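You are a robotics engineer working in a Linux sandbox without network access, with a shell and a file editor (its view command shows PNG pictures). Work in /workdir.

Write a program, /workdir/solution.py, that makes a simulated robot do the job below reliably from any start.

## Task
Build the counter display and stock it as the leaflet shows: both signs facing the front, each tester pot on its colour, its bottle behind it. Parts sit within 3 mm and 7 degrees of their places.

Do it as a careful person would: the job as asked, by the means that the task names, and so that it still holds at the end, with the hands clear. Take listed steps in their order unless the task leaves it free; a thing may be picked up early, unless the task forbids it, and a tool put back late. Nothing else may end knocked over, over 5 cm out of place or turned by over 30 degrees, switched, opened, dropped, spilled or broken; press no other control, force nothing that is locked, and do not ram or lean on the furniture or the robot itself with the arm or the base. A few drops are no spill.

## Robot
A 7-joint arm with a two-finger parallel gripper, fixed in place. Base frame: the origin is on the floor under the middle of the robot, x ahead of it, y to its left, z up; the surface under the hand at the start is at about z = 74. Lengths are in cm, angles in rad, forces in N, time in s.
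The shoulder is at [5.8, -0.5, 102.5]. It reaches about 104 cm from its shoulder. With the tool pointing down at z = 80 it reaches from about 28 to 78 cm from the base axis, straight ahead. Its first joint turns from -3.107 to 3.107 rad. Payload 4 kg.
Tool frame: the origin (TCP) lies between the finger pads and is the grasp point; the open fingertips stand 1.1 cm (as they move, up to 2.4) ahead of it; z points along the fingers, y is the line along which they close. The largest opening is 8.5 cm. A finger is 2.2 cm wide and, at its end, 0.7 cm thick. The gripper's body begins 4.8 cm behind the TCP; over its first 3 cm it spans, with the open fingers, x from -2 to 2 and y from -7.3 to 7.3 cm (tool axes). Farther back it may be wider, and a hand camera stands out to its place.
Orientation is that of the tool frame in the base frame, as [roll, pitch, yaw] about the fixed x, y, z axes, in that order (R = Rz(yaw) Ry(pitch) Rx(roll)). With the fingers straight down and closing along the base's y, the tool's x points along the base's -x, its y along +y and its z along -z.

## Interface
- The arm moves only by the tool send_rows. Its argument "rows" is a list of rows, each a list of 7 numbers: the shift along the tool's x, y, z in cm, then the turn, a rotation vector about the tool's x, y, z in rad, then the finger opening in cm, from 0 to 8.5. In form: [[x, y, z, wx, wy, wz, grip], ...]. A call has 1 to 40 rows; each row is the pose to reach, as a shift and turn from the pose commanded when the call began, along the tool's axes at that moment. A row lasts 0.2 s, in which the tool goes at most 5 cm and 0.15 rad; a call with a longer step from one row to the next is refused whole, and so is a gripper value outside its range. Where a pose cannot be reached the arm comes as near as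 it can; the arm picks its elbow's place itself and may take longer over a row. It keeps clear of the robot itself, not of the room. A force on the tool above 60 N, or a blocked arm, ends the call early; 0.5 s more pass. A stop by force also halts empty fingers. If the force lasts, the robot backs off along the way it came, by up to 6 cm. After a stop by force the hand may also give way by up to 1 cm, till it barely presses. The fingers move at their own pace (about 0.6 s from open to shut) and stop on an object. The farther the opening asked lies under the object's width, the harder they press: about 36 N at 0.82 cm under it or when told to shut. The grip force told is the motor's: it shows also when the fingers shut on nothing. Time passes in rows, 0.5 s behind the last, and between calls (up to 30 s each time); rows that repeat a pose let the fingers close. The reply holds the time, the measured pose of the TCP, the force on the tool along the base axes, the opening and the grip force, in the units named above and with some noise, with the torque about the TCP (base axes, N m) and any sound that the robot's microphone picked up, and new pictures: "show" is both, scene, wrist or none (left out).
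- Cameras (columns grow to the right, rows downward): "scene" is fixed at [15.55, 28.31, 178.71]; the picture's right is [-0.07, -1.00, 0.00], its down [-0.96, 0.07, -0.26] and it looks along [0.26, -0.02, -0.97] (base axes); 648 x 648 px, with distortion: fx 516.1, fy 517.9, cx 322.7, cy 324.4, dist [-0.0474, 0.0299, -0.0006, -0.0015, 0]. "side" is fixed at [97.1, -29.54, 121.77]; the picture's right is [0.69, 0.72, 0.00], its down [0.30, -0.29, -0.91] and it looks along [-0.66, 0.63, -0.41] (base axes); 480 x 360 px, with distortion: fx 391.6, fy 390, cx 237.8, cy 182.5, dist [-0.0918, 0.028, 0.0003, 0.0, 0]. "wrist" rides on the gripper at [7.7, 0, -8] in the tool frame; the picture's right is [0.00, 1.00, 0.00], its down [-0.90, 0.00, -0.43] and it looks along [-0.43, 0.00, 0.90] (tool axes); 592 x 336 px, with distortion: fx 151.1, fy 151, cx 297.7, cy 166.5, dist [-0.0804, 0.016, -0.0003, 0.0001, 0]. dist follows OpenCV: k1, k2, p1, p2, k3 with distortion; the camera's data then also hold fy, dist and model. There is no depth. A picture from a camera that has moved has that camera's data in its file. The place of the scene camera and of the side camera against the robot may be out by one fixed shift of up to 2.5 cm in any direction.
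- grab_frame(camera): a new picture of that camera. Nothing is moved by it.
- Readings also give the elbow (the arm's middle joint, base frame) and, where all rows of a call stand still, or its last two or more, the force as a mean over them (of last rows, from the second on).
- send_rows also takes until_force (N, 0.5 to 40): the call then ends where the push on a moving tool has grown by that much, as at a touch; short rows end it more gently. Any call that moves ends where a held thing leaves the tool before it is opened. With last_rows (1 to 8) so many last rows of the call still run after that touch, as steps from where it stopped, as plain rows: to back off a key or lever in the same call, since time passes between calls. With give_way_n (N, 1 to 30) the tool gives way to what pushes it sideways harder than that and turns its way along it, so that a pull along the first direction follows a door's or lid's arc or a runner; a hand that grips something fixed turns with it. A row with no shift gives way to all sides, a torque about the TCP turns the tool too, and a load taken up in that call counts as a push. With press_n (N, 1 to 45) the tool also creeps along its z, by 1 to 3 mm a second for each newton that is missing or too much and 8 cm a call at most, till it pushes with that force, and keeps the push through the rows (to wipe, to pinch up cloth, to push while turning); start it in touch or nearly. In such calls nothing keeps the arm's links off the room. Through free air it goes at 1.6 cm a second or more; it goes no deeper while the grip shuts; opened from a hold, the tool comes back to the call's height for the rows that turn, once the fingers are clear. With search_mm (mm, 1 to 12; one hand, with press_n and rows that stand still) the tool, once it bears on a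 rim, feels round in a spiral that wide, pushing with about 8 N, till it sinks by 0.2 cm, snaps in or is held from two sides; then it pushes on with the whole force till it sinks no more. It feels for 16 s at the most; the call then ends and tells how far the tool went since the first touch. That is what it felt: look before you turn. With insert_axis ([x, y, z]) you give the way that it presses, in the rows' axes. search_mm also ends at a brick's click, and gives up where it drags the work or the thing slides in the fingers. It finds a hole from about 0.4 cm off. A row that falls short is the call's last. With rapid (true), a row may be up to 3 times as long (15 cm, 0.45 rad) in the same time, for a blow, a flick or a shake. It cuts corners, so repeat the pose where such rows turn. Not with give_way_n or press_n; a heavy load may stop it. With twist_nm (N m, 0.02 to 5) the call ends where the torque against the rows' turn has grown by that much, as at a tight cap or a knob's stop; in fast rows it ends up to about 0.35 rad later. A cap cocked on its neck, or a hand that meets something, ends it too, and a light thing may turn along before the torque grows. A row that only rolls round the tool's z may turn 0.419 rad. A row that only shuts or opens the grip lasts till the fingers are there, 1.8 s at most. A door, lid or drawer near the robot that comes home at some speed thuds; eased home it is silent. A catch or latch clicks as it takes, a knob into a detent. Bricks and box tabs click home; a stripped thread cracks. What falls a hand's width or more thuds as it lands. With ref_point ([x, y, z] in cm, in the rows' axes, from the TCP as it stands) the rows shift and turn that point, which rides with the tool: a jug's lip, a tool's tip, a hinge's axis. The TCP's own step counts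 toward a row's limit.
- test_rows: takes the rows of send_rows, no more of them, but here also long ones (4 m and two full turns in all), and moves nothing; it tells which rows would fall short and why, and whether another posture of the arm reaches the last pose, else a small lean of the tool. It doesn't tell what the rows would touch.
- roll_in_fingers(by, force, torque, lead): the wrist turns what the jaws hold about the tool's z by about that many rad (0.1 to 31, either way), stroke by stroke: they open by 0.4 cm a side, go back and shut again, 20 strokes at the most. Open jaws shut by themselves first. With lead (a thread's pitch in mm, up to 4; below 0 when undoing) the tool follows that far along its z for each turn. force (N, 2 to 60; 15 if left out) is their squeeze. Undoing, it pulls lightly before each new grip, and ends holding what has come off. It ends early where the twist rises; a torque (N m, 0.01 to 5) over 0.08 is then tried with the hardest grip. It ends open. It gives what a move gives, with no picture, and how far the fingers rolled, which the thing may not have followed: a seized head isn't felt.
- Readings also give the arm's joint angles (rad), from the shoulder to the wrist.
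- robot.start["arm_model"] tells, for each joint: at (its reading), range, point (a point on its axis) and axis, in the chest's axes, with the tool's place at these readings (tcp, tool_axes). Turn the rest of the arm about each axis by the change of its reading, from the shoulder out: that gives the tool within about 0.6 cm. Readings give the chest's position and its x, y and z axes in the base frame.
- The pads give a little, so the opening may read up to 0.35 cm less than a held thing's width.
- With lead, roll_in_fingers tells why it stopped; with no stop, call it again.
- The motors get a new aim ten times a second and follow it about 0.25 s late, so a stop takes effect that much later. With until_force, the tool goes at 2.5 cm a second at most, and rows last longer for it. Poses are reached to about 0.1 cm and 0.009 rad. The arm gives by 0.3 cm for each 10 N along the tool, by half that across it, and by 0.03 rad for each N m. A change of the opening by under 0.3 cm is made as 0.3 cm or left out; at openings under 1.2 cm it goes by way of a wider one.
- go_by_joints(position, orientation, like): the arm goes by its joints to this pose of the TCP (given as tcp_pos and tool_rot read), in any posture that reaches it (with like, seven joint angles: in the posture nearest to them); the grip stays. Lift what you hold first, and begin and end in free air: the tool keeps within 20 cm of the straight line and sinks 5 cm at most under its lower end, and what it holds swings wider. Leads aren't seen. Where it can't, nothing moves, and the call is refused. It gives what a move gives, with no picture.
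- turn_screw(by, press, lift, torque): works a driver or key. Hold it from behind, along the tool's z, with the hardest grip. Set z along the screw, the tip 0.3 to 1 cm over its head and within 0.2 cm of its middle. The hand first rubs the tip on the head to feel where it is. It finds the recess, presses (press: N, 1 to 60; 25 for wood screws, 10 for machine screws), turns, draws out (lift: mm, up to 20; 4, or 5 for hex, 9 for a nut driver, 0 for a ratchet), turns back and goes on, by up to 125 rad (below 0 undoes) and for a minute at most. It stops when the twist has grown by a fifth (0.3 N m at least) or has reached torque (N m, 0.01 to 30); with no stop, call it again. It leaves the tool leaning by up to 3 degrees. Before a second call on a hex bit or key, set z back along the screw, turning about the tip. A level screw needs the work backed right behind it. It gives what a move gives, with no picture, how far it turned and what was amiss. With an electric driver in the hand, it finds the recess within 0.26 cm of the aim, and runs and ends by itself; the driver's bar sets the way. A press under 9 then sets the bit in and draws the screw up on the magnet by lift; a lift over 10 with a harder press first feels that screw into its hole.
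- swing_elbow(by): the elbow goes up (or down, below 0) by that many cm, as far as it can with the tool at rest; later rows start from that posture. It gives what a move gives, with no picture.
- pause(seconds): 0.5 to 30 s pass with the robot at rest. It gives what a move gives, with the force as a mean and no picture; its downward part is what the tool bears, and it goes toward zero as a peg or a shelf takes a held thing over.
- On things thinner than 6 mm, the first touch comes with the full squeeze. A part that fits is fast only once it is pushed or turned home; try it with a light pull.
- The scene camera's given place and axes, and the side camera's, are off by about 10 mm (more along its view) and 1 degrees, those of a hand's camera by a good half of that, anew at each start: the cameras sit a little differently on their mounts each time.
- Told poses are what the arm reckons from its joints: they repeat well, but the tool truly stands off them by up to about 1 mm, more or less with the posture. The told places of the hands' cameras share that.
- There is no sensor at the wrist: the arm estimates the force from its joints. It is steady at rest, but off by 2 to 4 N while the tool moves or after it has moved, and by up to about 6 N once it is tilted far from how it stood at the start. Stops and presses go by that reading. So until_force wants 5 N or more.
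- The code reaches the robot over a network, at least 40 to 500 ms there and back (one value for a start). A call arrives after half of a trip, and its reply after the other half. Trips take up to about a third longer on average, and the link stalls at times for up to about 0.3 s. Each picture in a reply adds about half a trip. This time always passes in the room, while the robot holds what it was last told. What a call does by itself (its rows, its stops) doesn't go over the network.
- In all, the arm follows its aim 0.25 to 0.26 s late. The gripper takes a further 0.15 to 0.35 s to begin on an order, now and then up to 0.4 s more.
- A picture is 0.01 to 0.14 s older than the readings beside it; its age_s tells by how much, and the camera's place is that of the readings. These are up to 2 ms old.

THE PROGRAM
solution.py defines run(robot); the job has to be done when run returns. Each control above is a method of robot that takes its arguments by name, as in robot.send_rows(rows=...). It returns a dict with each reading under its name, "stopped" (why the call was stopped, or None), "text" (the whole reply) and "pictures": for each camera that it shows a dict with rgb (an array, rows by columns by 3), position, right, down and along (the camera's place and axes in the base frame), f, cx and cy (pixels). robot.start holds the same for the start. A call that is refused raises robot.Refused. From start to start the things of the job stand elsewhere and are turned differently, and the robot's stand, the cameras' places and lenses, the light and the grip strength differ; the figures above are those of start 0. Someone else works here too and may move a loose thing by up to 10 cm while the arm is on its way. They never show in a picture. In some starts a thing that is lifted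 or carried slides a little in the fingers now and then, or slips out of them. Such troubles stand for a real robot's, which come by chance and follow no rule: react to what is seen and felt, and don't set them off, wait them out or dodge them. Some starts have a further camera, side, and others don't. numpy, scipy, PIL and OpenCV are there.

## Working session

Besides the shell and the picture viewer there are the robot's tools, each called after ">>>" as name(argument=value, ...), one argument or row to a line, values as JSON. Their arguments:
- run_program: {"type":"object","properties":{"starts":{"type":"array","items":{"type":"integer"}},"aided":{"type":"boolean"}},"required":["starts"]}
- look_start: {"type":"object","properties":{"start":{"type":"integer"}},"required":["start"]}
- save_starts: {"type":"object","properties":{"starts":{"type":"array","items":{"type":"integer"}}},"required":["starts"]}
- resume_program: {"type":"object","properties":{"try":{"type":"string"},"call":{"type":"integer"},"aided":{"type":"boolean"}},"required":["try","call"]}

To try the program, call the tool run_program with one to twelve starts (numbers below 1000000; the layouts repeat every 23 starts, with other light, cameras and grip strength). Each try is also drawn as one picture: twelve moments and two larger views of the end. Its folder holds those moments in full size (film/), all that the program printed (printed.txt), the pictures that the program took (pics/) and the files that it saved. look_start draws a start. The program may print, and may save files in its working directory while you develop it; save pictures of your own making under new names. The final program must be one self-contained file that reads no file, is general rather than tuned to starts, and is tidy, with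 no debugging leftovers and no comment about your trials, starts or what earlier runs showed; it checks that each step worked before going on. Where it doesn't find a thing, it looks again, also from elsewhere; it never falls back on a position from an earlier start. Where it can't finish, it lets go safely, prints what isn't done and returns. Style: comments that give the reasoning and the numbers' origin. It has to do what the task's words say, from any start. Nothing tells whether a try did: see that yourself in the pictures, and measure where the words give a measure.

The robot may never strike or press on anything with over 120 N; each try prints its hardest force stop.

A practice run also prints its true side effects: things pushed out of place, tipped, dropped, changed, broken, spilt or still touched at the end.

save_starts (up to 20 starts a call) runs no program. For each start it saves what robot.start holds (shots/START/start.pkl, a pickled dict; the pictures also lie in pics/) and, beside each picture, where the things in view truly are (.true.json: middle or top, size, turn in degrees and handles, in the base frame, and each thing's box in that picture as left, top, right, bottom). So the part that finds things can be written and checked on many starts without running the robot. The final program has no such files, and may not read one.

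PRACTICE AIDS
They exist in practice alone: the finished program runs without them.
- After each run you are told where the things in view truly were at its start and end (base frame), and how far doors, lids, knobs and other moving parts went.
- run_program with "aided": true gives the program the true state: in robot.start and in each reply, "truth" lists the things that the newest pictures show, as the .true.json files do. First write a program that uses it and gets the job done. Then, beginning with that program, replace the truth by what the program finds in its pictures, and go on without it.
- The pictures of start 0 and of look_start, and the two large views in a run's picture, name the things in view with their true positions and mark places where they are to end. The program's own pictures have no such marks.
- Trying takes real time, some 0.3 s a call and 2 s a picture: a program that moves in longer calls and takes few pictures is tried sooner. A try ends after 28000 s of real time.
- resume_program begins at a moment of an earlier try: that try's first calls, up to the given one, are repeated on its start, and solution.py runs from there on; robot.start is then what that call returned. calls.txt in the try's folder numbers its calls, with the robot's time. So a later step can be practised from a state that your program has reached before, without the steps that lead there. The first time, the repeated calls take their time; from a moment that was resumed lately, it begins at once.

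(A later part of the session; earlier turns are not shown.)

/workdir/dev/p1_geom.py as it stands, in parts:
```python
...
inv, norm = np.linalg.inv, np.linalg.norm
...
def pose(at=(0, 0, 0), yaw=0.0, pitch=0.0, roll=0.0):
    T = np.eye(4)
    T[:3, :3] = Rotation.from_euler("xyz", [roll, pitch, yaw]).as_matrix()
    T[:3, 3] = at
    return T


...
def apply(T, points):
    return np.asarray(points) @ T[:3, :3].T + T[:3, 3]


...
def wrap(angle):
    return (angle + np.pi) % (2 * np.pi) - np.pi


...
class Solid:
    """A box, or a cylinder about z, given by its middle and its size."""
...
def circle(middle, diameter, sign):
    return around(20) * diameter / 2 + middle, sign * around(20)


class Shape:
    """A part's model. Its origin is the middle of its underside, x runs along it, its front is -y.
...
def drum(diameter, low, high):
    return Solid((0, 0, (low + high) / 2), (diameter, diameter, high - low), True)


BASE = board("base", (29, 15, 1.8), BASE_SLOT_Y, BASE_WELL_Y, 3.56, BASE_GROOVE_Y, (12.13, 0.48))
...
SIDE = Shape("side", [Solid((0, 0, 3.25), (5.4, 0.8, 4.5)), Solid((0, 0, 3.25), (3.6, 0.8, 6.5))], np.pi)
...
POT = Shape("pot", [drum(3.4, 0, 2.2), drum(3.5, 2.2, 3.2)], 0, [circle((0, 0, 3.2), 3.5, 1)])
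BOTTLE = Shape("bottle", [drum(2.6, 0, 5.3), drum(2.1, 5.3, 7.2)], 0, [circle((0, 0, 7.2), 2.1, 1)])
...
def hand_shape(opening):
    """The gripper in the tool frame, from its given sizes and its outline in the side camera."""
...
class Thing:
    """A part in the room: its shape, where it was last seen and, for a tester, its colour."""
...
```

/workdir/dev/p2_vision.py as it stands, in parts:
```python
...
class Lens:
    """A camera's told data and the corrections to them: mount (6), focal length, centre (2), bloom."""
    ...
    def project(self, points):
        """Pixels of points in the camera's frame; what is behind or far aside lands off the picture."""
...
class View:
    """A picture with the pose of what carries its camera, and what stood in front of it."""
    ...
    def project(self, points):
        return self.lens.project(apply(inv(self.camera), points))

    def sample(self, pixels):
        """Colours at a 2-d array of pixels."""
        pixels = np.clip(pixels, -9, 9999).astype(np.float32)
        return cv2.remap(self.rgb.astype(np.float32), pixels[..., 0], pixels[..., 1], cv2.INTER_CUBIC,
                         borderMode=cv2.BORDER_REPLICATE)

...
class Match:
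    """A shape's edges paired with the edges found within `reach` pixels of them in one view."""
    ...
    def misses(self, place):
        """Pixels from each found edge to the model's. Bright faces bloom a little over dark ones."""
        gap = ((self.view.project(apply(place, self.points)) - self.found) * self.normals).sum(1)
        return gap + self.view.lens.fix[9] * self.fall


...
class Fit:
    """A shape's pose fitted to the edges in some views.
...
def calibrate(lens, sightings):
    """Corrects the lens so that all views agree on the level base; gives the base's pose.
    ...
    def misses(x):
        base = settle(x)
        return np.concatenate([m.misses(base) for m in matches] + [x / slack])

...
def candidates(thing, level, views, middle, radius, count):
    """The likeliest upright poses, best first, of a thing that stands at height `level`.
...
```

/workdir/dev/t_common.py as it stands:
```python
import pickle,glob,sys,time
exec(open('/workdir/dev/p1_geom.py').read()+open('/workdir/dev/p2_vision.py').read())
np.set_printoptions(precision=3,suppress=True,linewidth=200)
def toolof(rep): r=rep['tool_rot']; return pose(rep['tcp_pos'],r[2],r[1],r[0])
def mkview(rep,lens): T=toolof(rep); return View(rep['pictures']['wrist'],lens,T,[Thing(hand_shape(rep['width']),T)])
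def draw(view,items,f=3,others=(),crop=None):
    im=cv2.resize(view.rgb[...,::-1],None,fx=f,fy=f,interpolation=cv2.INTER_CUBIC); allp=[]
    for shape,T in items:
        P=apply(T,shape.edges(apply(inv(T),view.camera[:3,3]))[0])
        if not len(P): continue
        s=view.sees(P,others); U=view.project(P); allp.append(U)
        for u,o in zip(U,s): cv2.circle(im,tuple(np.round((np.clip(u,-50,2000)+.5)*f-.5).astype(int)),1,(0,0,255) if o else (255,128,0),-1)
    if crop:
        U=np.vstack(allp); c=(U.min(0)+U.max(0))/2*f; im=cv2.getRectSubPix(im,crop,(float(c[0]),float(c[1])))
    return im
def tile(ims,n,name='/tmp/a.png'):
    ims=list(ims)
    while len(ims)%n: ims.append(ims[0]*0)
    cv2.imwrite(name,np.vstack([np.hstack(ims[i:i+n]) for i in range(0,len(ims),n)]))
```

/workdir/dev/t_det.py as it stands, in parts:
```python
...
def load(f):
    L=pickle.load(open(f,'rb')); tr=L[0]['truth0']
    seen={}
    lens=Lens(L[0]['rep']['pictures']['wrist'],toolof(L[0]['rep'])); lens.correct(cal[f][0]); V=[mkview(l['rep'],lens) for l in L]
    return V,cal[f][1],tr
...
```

View /tmp/a.png

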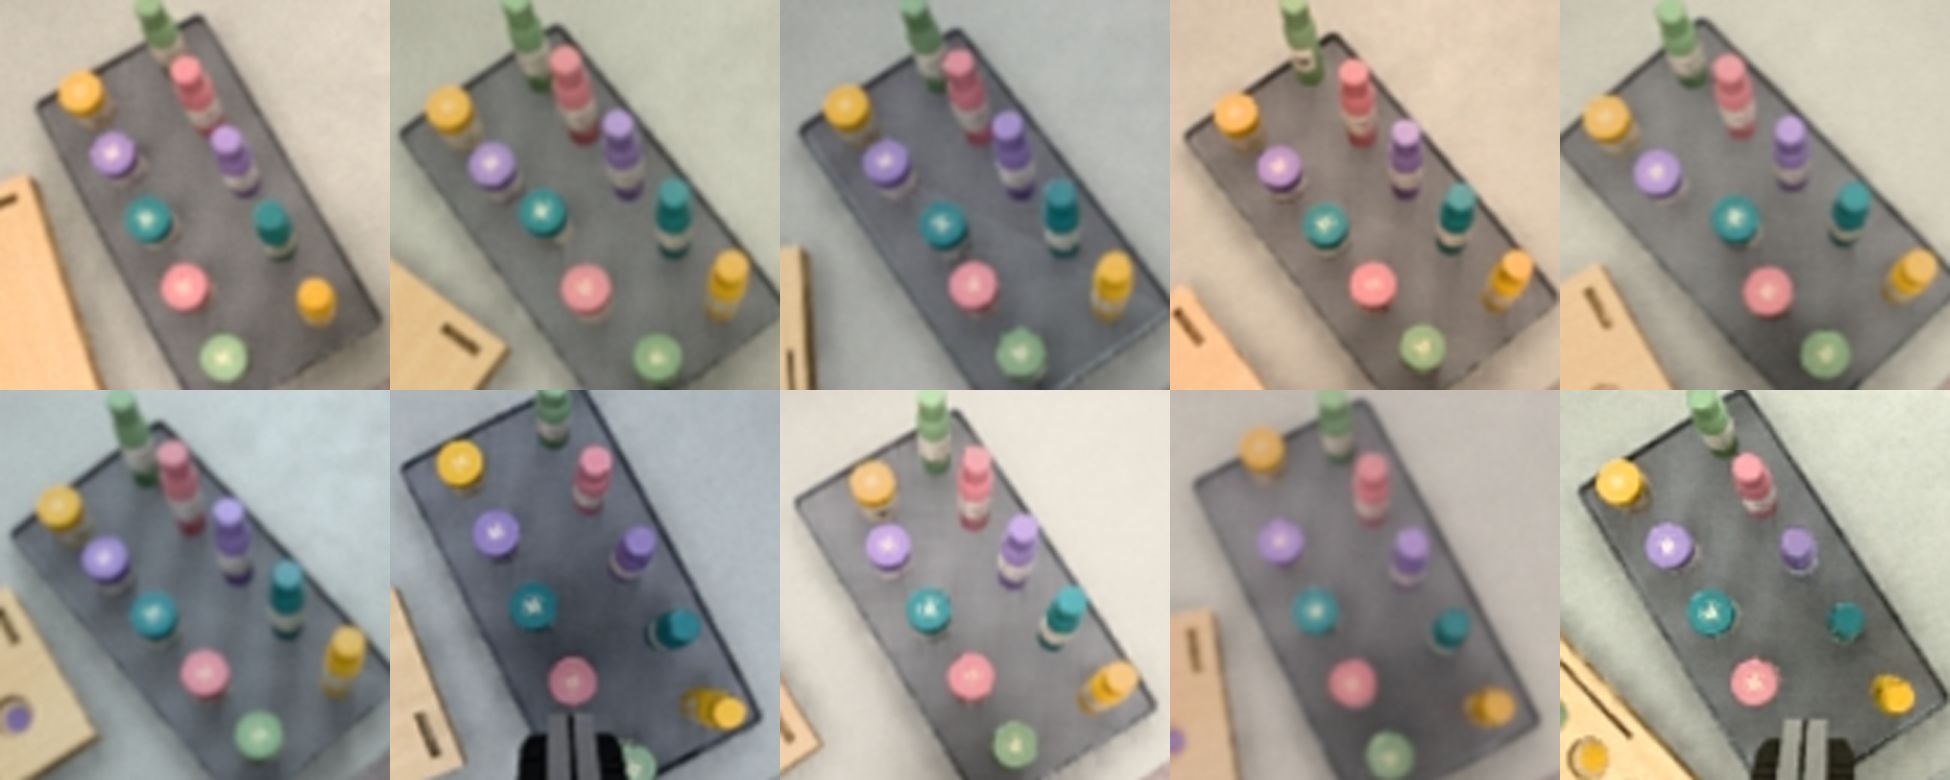

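```bash
cd /workdir/dev && cat > t_ex0.py <<'E'
from t_common import *
E0=pickle.load(open('explore0.pkl','rb')); W=[e for e in E0 if e['cam']=='wrist']
def T_of(e): T=np.eye(4); T[:3,:3]=e['R']; T[:3,3]=e['p']; return T
st=pickle.load(open('../shots/0/start.pkl','rb'))
lens=Lens(st['pictures']['wrist'],toolof(st))
V=[View(e['pic'],lens,T_of(e),[Thing(hand_shape(e['w']),T_of(e))]) for e in W]
tr={}
for e in W:
    for t in e['truth'] or []: tr[(t['name'],tuple(t['centre']))]=t
tr=list(tr.values()); b=[t for t in tr if t['name']=='display base'][0]
S=[]
for v in V[:11]:
    c=candidates(Thing(BASE),74,[v],b['centre'],6,3)
    F=max([Fit(BASE,T,[v],[2,2,2,.03,.03,.1],(14,9,5,3,2,1.5)) for T,s in c],key=lambda f:f.support)
    if F.support>.8: S.append((v,F.place))
B=calibrate(lens,S)
def truepose(t,shape):
    return pose(np.array(t['centre'])-[0,0,shape.height/2],np.radians(t['yaw']+(90 if shape is SIDE else 0)))
if __name__=='__main__':
    print(len(S),lens.fix,B[:3,3])
    items=[(s,truepose(t,s)) for t in tr for n,s in (('tester pot',POT),('tester bottle',BOTTLE)) if t['name']==n]
    ims=[]
    for k in range(20,24):
        its=[(s,Fit(s,T,[V[k]],others=[Thing(a,b) for a,b in items if b is not T]).place) for s,T in items]
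        ims.append(draw(V[k],its,3,crop=(950,560)))
    tile(ims,2)
E
python3 t_ex0.py
```

```text
4 [-0.199 -0.112 -1.45  -0.002  0.014 -0.006  0.    -1.441 -0.836  0.121] [46.784 34.692 73.998]
```

View /tmp/a.png

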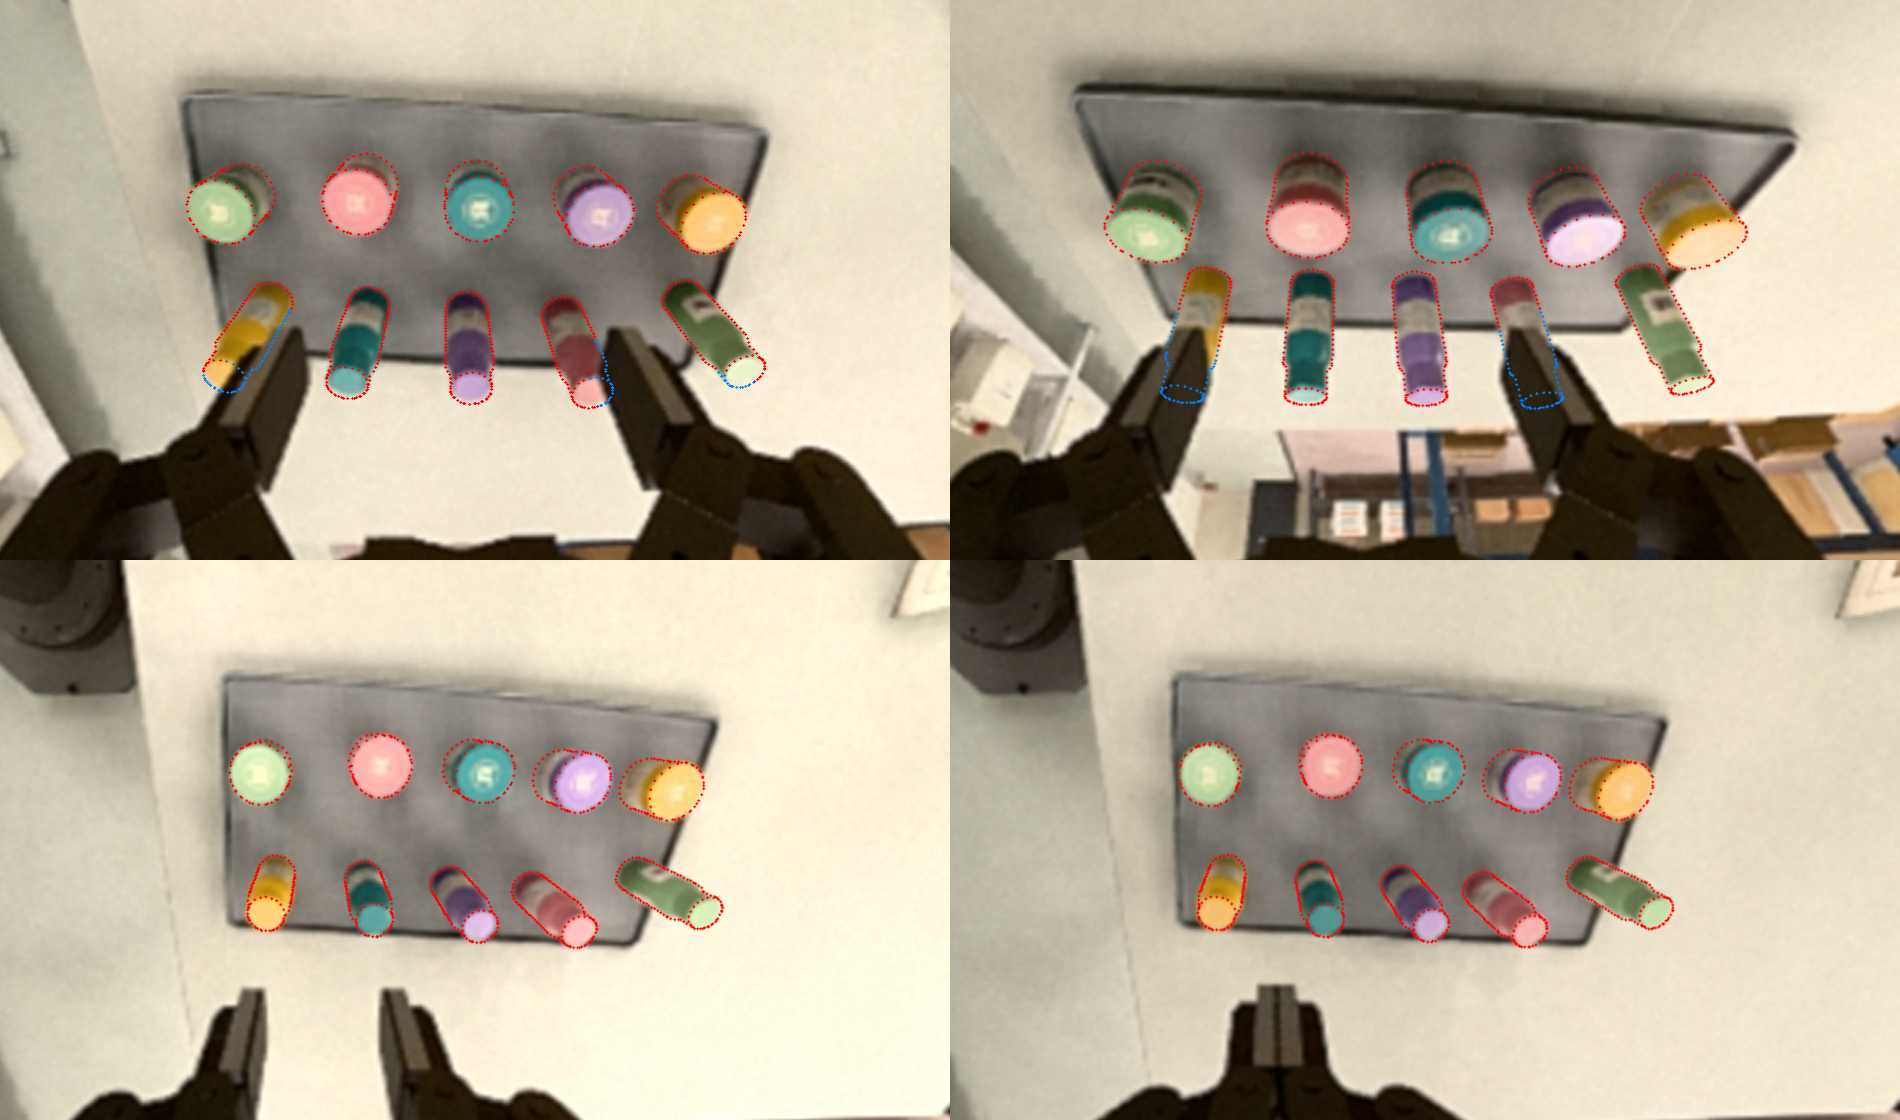

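```bash
cd /workdir/dev && cat > t_geo.py <<'E'
from t_ex0 import *
def refine(make,p0,name,views,names):
    p=np.array(p0,float); sh=make(p)
    TT=[truepose(t,SIDE if name=='display side' else sh) for t in tr if t['name']==name]
    oth=[Thing(s,truepose(t,s)) for t in tr for n,s in (('tester pot',POT),('tester bottle',BOTTLE),('display side',SIDE),('header board',HEADER),('front sign',SIGN)) if t['name']==n]
    O=[[o for o in oth if norm((o.place-T)[:2,3])>1] for T in TT]
    for it in range(3):
        P=[[Fit(make(p),T,[v],[.3,.3,.01,.003,.003,.03],(3,2,1.5),others=o).place for v in views] for T,o in zip(TT,O)]
        def score(p):
            sh=make(p); s=n=0
            for PP,o in zip(P,O):
                for T,v in zip(PP,views):
                    m=Match(v,sh,T,1.5,o); s+=np.exp(-(m.misses(T)/.35)**2).sum(); n+=m.expected
            return s/n
        for k in range(len(p)):
            ds=np.array([-.3,-.2,-.1,-.05,0,.05,.1,.2,.3]) if it==0 else np.array([-.1,-.05,-.025,0,.025,.05,.1])
            sc=[score(p+d*np.eye(len(p))[k]) for d in ds]; p[k]+=ds[np.argmax(sc)]
        print(name,dict(zip(names,p.round(3))),round(max(sc),3))
    return make(p),P
sh,P=refine(lambda p:Shape('side',[Solid((0,0,(p[2]+p[3])/2),(p[0],p[4],p[3]-p[2])),Solid((0,0,p[5]/2),(p[1],p[4],p[5]))],np.pi),[5.4,3.6,1,5.5,.8,6.5],'display side',[V[k] for k in (11,12,13,14,15,16,18,19)],'W tab lo hi t H'.split())
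tile([draw(V[k],[(sh,PP[i]) for PP in P],5,crop=(640,450)) for i,k in enumerate((11,12,13,14,15,16,18,19))],3)
refine(lambda p:Shape('pot',[drum(p[0],0,p[2]),drum(p[1],p[2],p[3])],0,[circle((0,0,p[3]),p[1],1)]),[3.4,3.5,2.2,3.2],'tester pot',V[20:23],'d D z H'.split())
refine(lambda p:Shape('pot',[drum(p[0],0,p[2]),drum(p[1],p[2],p[3])],0,[circle((0,0,p[3]),p[1],1)]),[2.6,2.1,5.3,7.2],'tester bottle',V[20:23],'d D z H'.split())
E
time python3 t_geo.py
```

```text
display side {'W': np.float64(5.4), 'tab': np.float64(3.55), 'lo': np.float64(1.0), 'hi': np.float64(5.5), 't': np.float64(0.8), 'H': np.float64(6.5)} 0.573
display side {'W': np.float64(5.425), 'tab': np.float64(3.55), 'lo': np.float64(1.0), 'hi': np.float64(5.5), 't': np.float64(0.775), 'H': np.float64(6.5)} 0.588
display side {'W': np.float64(5.425), 'tab': np.float64(3.525), 'lo': np.float64(1.0), 'hi': np.float64(5.5), 't': np.float64(0.775), 'H': np.float64(6.5)} 0.598
tester pot {'d': np.float64(3.4), 'D': np.float64(3.4), 'z': np.float64(2.25), 'H': np.float64(3.15)} 0.453
tester pot {'d': np.float64(3.375), 'D': np.float64(3.35), 'z': np.float64(2.25), 'H': np.float64(3.15)} 0.507
tester pot {'d': np.float64(3.375), 'D': np.float64(3.35), 'z': np.float64(2.25), 'H': np.float64(3.125)} 0.509
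tester bottle {'d': np.float64(2.55), 'D': np.float64(2.1), 'z': np.float64(5.0), 'H': np.float64(7.1)} 0.478
tester bottle {'d': np.float64(2.55), 'D': np.float64(2.075), 'z': np.float64(5.0), 'H': np.float64(7.05)} 0.504
tester bottle {'d': np.float64(2.55), 'D': np.float64(2.075), 'z': np.float64(4.9), 'H': np.float64(7.025)} 0.516
real	0m20.026s
user	0m20.299s
sys	0m0.103s
```

View /tmp/a.png

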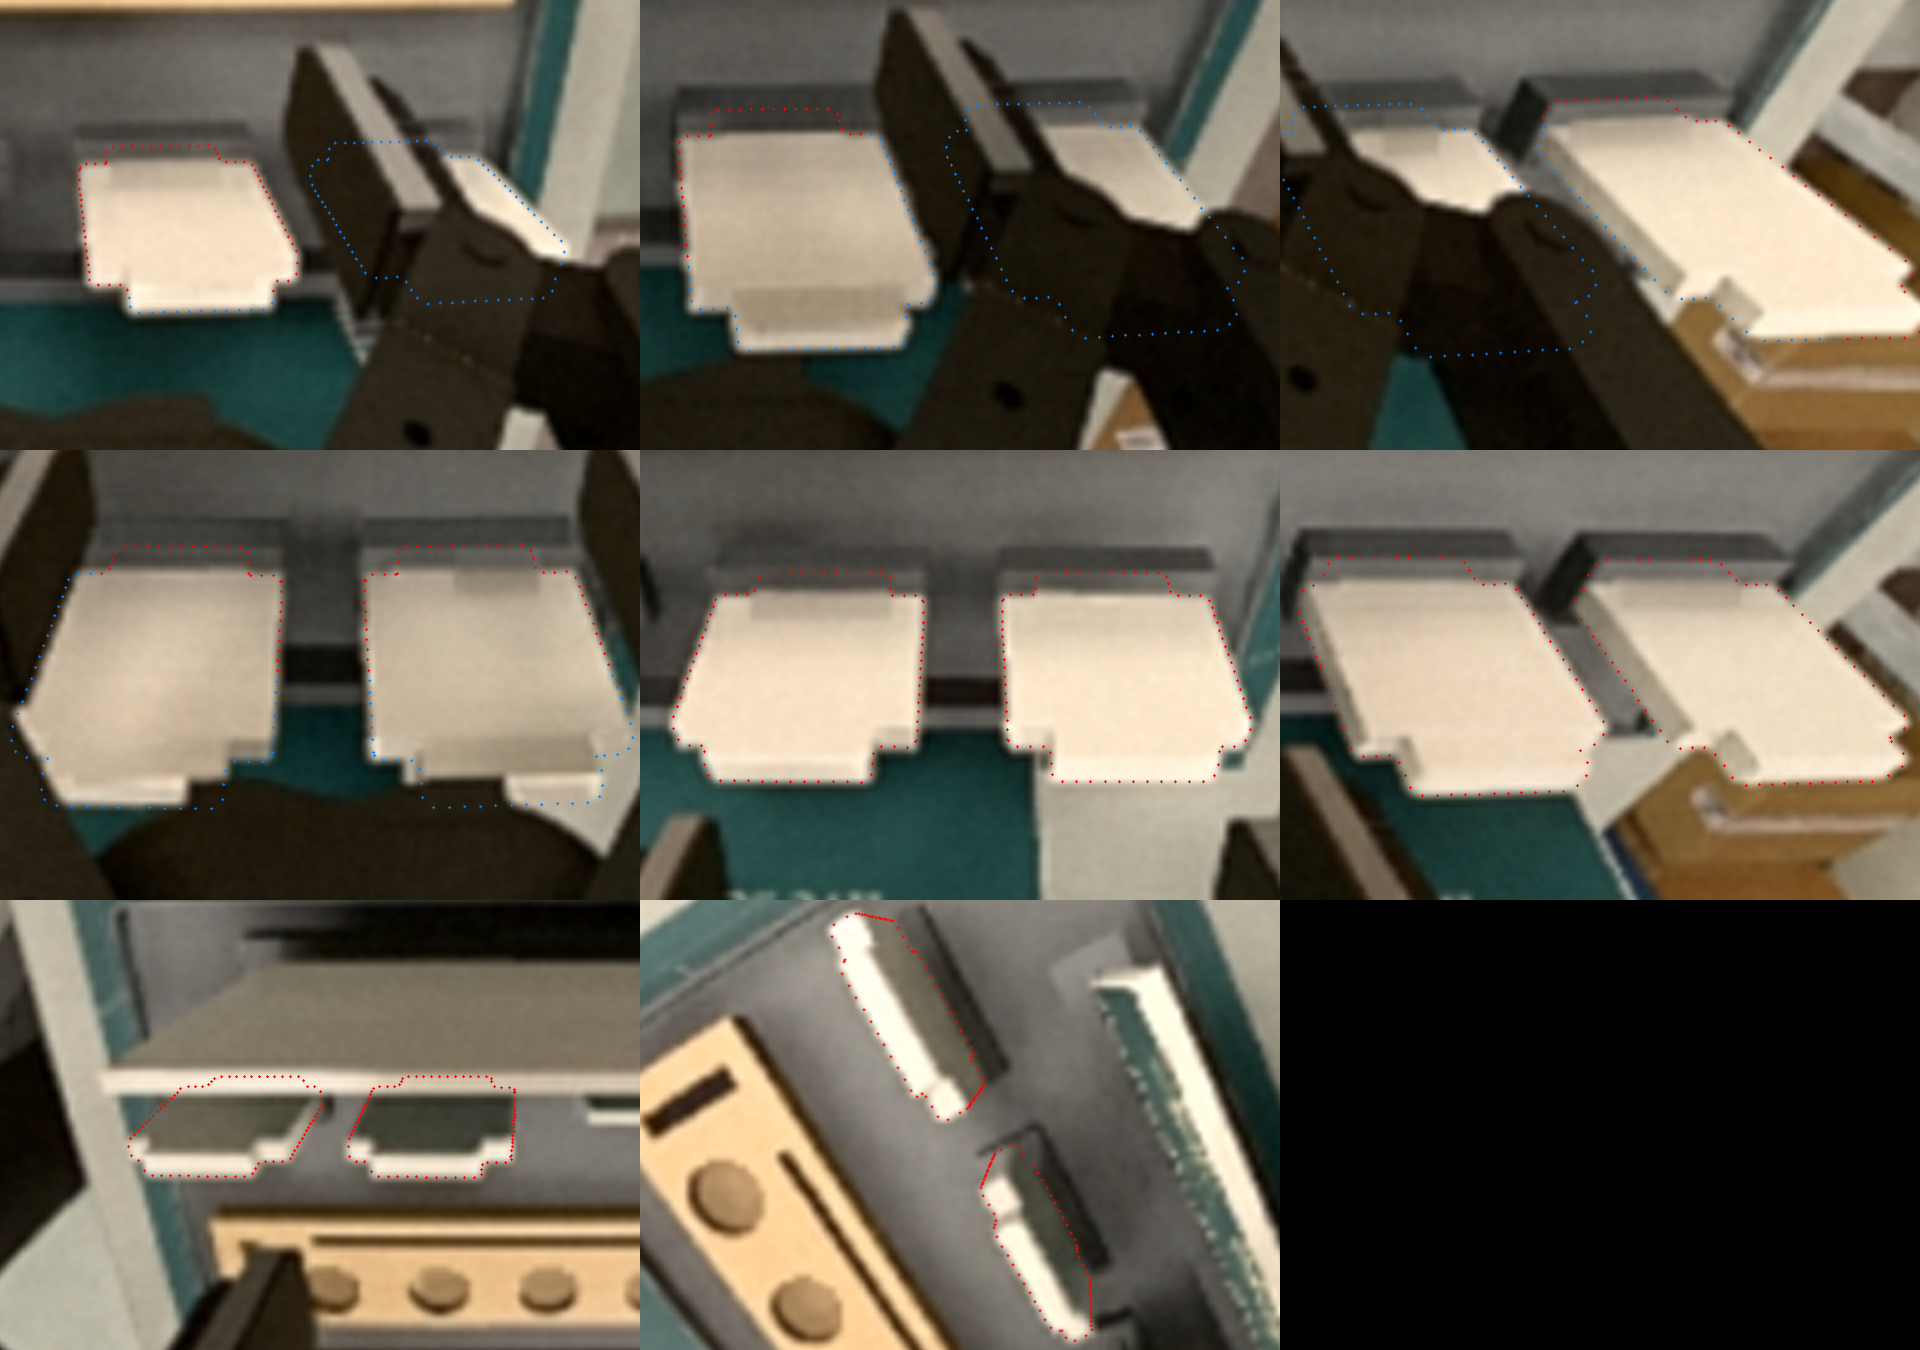

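```bash
cd /workdir/dev && cat > /tmp/t1.py <<'E'
from t_common import *
import json
def truth(k):
    d={}
    for f in glob.glob(f'../shots/{k}/**/*.true.json',recursive=True):
        J=json.load(open(f)); J=J if isinstance(J,list) else J.get('things',J)
        for t in J: d[(t['name'],tuple(t.get('centre',t.get('top',()))))]=t
    return list(d.values())
print(set(t['name'] for k in range(23) for t in truth(k)))
for k in range(23):
    tr=truth(k); g=lambda n:[t for t in tr if t['name']==n]
    b=g('display base')[0]; c=np.array(b['centre'])-[5.8,-.5,0]; az=np.degrees(np.arctan2(c[1],c[0]))
    line='%2d base r%.0f az%.0f relyaw %4.0f |'%(k,norm(c[:2]),az,(b['yaw']-az+180)%360-180)
    if g('display step'):
        s=g('display step')[0]; S=inv(pose(s['centre'],np.radians(s['yaw'])))
        for n in ('display side','header board','front sign'):
            for t in g(n): line+=' %s(%.1f,%.1f,y%d,t%s)'%(n.split()[-1][:2],*apply(S,t['centre'])[:2],(t['yaw']-s['yaw']+180)%360-180,t.get('tilt'))
    print(line)
E
python3 - < /tmp/t1.py
```

```text
{'header board', 'display base', 'display side', 'display step', 'tester bottle', 'front sign', 'tester pot'}
 0 base r54 az41 relyaw -174 | si(-4.0,8.5,y-90,t0) si(-11.5,8.5,y-90,t0) bo(-0.0,13.7,y0,t3) si(7.5,8.5,y0,t0)
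 1 base r57 az42 relyaw  172 | si(-4.1,8.5,y-90,t0) si(-11.6,8.5,y-90,t0) bo(-0.1,13.8,y0,t3) si(7.4,8.6,y0,t0)
 2 base r53 az35 relyaw  -80 | si(-4.0,8.5,y-90,t0) si(-11.5,8.5,y-90,t0) bo(0.1,13.8,y0,t3) si(7.5,8.5,y0,t0)
 3 base r65 az34 relyaw  -86 | si(-4.0,8.4,y-90,t0) si(-11.5,8.4,y-90,t0) bo(-0.0,13.7,y0,t3) si(7.5,8.5,y0,t0)
 4 base r50 az48 relyaw   83 | si(-4.0,8.5,y-90,t0) si(-11.5,8.5,y-90,t0) bo(-0.0,13.8,y0,t3) si(7.5,8.5,y0,t0)
 5 base r58 az41 relyaw   95 | si(-4.1,8.5,y-90,t0) si(-11.6,8.5,y-90,t0) bo(-0.1,13.8,y0,t3) si(7.5,8.5,y0,t0)
 6 base r59 az39 relyaw  175 | si(-4.0,8.5,y-90,t0) si(-11.5,8.5,y-90,t0) bo(0.0,13.7,y0,t3) si(7.5,8.5,y0,t0)
 7 base r50 az35 relyaw  101 | si(-3.9,8.5,y-90,t0) si(-11.4,8.5,y-90,t0) bo(0.1,13.7,y0,t3) si(7.6,8.4,y0,t0)
 8 base r56 az47 relyaw -109 | si(-4.1,8.4,y-90,t0) si(-11.5,8.4,y-90,t0) bo(-0.1,13.7,y0,t3) si(7.4,8.5,y0,t0)
 9 base r50 az41 relyaw   17 | si(-4.0,8.6,y-90,t0) si(-11.5,8.6,y-90,t0) bo(-0.1,13.8,y0,t3) si(7.5,8.5,y0,t0)
10 base r54 az41 relyaw  -15 | si(-4.1,8.5,y-90,t0) si(-11.6,8.5,y-90,t0) bo(-0.1,13.8,y0,t3) si(7.5,8.5,y0,t0)
11 base r53 az53 relyaw  178 | si(-4.0,8.5,y-90,t0) si(-11.5,8.5,y-90,t0) bo(0.1,13.8,y0,t3) si(7.5,8.5,y0,t0)
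12 base r57 az36 relyaw  -80 | si(-3.9,8.5,y-90,t0) si(-11.4,8.6,y-90,t0) bo(0.1,13.7,y0,t3) si(7.5,8.4,y0,t0)
13 base r55 az53 relyaw  160 | si(-4.1,8.5,y-90,t0) si(-11.6,8.5,y-90,t0) bo(-0.1,13.8,y0,t3) si(7.5,8.5,y0,t0)
14 base r58 az37 relyaw  115 | si(-4.0,8.5,y-90,t0) si(-11.5,8.5,y-90,t0) bo(0.0,13.7,y0,t3) si(7.5,8.5,y0,t0)
15 base r46 az39 relyaw -165 | si(-4.1,8.5,y-90,t0) si(-11.6,8.5,y-90,t0) bo(-0.1,13.7,y0,t3) si(7.4,8.5,y0,t0)
16 base r58 az36 relyaw  -22 | si(-3.9,8.4,y-90,t0) si(-11.5,8.5,y-90,t0) bo(0.1,13.8,y0,t3) si(7.6,8.4,y0,t0)
17 base r54 az42 relyaw  156 | si(-4.0,8.5,y-90,t0) si(-11.5,8.5,y-90,t0) bo(-0.0,13.7,y0,t3) si(7.5,8.5,y0,t0)
18 base r54 az32 relyaw    5 | si(-4.0,8.5,y-90,t0) si(-11.5,8.6,y-90,t0) bo(0.1,13.8,y0,t3) si(7.6,8.4,y0,t0)
19 base r56 az36 relyaw    5 | si(-4.0,8.5,y-90,t0) si(-11.5,8.5,y-90,t0) bo(0.1,13.8,y0,t3) si(7.5,8.5,y0,t0)
20 base r55 az47 relyaw  -17 | si(-4.0,8.6,y-90,t0) si(-11.5,8.6,y-90,t0) bo(-0.0,13.9,y0,t3) si(7.5,8.5,y0,t0)
21 base r51 az32 relyaw  -88 | si(-4.0,8.6,y-90,t0) si(-11.5,8.6,y-90,t0) bo(-0.1,13.8,y0,t3) si(7.5,8.5,y0,t0)
22 base r54 az31 relyaw   20 | si(-4.1,8.5,y-90,t0) si(-11.6,8.5,y-90,t0) bo(-0.1,13.8,y0,t3) si(7.5,8.5,y0,t0)
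```

```bash
cd /workdir/dev && cat > /tmp/t1.py <<'E'
from t_det import *
ims=[]
for f in sorted(cal):
    V,B,tr=load(f)
    xs=np.arange(-10,110,.32); g=np.stack([*np.meshgrid(xs,xs[::-1]-10),np.full((len(xs),)*2,74.)],-1)
    v=V[1]; im=np.clip(v.sample(v.project(g)),0,255).astype(np.uint8)[...,::-1].copy()
    for r in (70,80,90): cv2.circle(im,(int(15.8/.32),int(100.5/.32)),int(r/.32),(0,0,255),1)
    cv2.putText(im,f[12:19],(5,20),0,.6,(0,0,255),2)
    ims.append(im)
tile(ims,5)
E
python3 - < /tmp/t1.py
```

```text
(no output)
```

View /tmp/a.png

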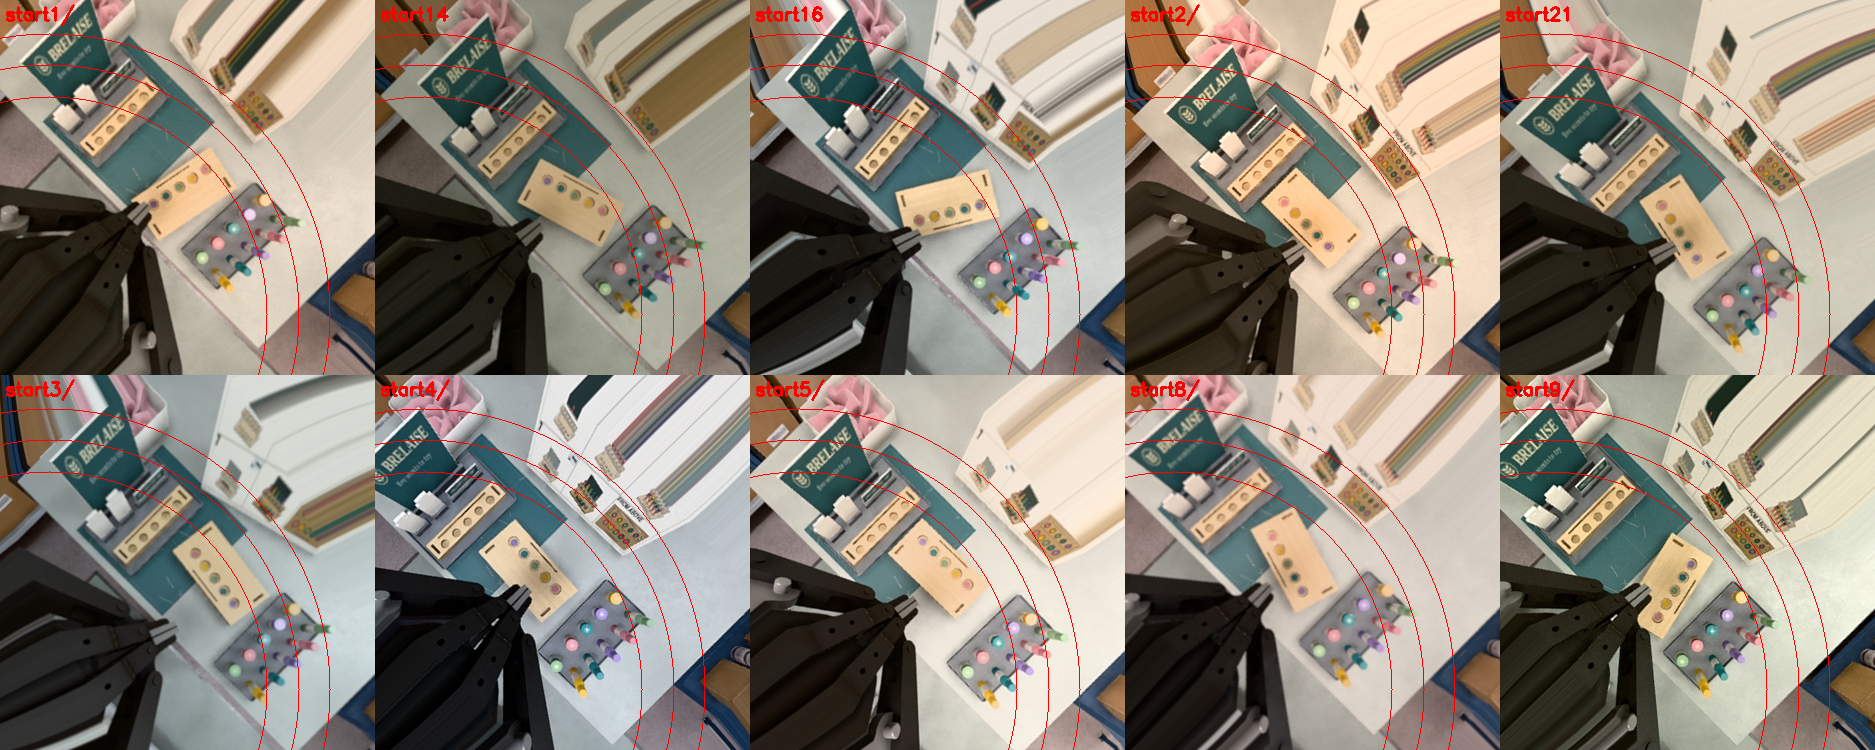

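```bash
cd /workdir/dev && cat > /tmp/t1.py <<'E'
from t_common import *
st=pickle.load(open('../shots/0/start.pkl','rb')); print(st['arm_model'])
for f in sorted(glob.glob('../runs/005_*/survey.pkl'))[:4]:
    L=pickle.load(open(f,'rb'))
    for l in L[:9]:
        r=l['rep']; T=toolof(r); h,le,ro=Rotation.from_matrix(T[:3,:3]@pose(roll=np.pi)[:3,:3]).as_euler('ZYX')
        w=T[:3,3]-30.95*T[:3,2]; az=np.arctan2(w[1]+.5,w[0]-5.8)
        print(l['tag'][:6],'rel %.2f lean %.2f rw %.0f'%(wrap(h-az),le,np.hypot(w[0]-5.8,w[1]+.5)),np.array(r['joint angles']).round(2))
    print()
E
python3 - < /tmp/t1.py; ls ../runs; grep -h -i -m3 "test_rows" -A3 ../runs/*/printed.txt | head -20
```

```text
{'at': [-0.35011, 0.62779, -0.96796, 1.38038, 0.51348, 1.39591, 2.52811], 'range': [[-3.05433, 3.05433], [-2.19911, 2.19911], [-3.05433, 3.05433], [0.03491, 2.53073], [-3.05433, 3.05433], [-2.04204, 2.04204], [-3.05433, 3.05433]], 'point': [[6.0, 0.0, -12.84], [5.82, -0.51, 0.0], [17.2, -5.34, 17.03], [28.53, -9.1, 34.36], [45.04, 3.21, 31.05], [53.56, 9.23, 29.21], [53.55, 9.24, 12.46]], 'axis': [[0.0, 0.0, 1.0], [0.343, 0.9393, 0.0], [-0.5517, 0.2015, -0.8094], [-0.4317, 0.7613, 0.4838], [-0.8052, -0.567, 0.1738], [-0.5758, 0.8176, 0.0001], [0.0, -0.0001, 1.0]], 'slides': [False, False, False, False, False, False, False], 'tcp': [53.55, 9.25, -1.74], 'tool_axes': [[-1.0, 0.0, 0.0], [0.0, 1.0, 0.0001], [0.0, 0.0001, -1.0]]}
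start rel 2.14 lean 0.00 rw 46 [ 0.99  0.37 -0.02  1.42  0.01  1.36  2.14]
high rel 0.00 lean -0.50 rw 32 [ 1.3   0.12  0.53  2.05 -0.17  0.5   0.18]
cal rel -0.01 lean -0.44 rw 40 [ 0.93  0.5   0.29  1.97 -0.53  0.28  0.5 ]
cal rel -1.61 lean -0.00 rw 57 [ 1.18  0.95  0.92  1.36 -0.76  1.21 -1.07]
cal rel -2.48 lean 0.30 rw 48 [ 1.19  0.84  0.99  1.76 -1.17  0.99 -1.57]
cal rel -0.01 lean -0.30 rw 45 [ 0.99  0.67  0.39  1.84 -0.61  0.43  0.54]
cal rel 1.30 lean 0.30 rw 59 [1.06 0.87 0.26 1.27 0.1  1.09 1.3 ]
cal rel 1.77 lean -0.40 rw 58 [ 0.38  0.9  -0.14  1.32 -0.33  1.03  1.94]
high rel -0.02 lean -0.51 rw 31 [ 0.88  0.12  0.72  2.06 -0.21  0.49  0.2 ]

start rel 2.13 lean 0.00 rw 42 [ 0.94  0.28 -0.08  1.57  0.02  1.29  2.12]
high rel -0.01 lean -0.50 rw 32 [ 1.09  0.11  0.48  2.05 -0.14  0.49  0.14]
cal rel -0.01 lean -0.44 rw 42 [ 0.81  0.52  0.24  1.93 -0.46  0.3   0.42]
cal rel -1.60 lean 0.00 rw 58 [ 1.06  0.95  0.86  1.3  -0.72  1.21 -1.11]
cal rel -2.48 lean 0.30 rw 49 [ 1.07  0.83  0.93  1.72 -1.14  0.96 -1.61]
cal rel -0.01 lean -0.30 rw 46 [ 0.88  0.68  0.35  1.8  -0.52  0.44  0.45]
cal rel 1.31 lean 0.30 rw 60 [0.94 0.89 0.2  1.22 0.15 1.12 1.28]
cal rel 1.75 lean -0.40 rw 59 [ 0.28  0.92 -0.19  1.28 -0.28  1.03  1.89]
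high rel -0.01 lean -0.50 rw 31 [ 0.72  0.12  0.65  2.05 -0.2   0.51  0.21]

start rel 3.00 lean 0.00 rw 49 [-0.41  0.61 -0.95  1.37  0.49  1.4   2.61]
high rel -0.01 lean -0.50 rw 31 [ 0.23  0.13 -0.35  2.03  0.1   0.49 -0.09]
cal rel -0.01 lean -0.44 rw 42 [ 0.52  0.52 -0.15  1.92  0.28  0.28 -0.26]
cal rel -1.60 lean -0.00 rw 58 [ 0.77  0.83  0.28  1.29 -0.24  1.05 -1.43]
cal rel -2.48 lean 0.30 rw 49 [ 0.72  0.68  0.34  1.7  -0.68  0.67 -1.93]
cal rel -0.01 lean -0.30 rw 46 [ 0.55  0.67 -0.13  1.78  0.23  0.39 -0.21]
cal rel 1.31 lean 0.29 rw 60 [ 0.61  0.93 -0.43  1.2   0.65  1.25  0.96]
cal rel 1.76 lean -0.40 rw 59 [-0.    1.06 -0.79  1.27  0.32  1.04  1.48]
high rel -0.02 lean -0.50 rw 31 [-0.12  0.12 -0.28  2.03  0.08  0.49 -0.08]

start rel 2.15 lean 0.00 rw 45 [ 0.98  0.36 -0.01  1.54  0.    1.24  2.16]
high rel -0.01 lean -0.50 rw 32 [ 1.07  0.12  0.65  2.05 -0.21  0.51  0.21]
cal rel -0.01 lean -0.44 rw 37 [ 0.8   0.44  0.27  2.09 -0.58  0.22  0.56]
cal rel -1.61 lean -0.01 rw 53 [ 1.13  0.9   0.97  1.52 -0.78  1.14 -1.  ]
cal rel -2.47 lean 0.30 rw 44 [ 1.12  0.81  1.06  1.89 -1.22  0.99 -1.46]
cal rel -0.01 lean -0.30 rw 41 [ 0.87  0.61  0.38  1.97 -0.66  0.36  0.61]
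cal rel 1.29 lean 0.30 rw 56 [0.99 0.8  0.32 1.43 0.07 1.   1.31]
cal rel 1.78 lean -0.39 rw 54 [ 0.24  0.83 -0.13  1.49 -0.36  0.95  2.  ]
high rel -0.02 lean -0.50 rw 31 [ 0.76  0.12  0.74  2.05 -0.23  0.51  0.23]

003_start0
004_start0
005_start1
005_start14
005_start16
005_start2
005_start21
005_start3
005_start4
005_start5
005_start8
005_start9
```

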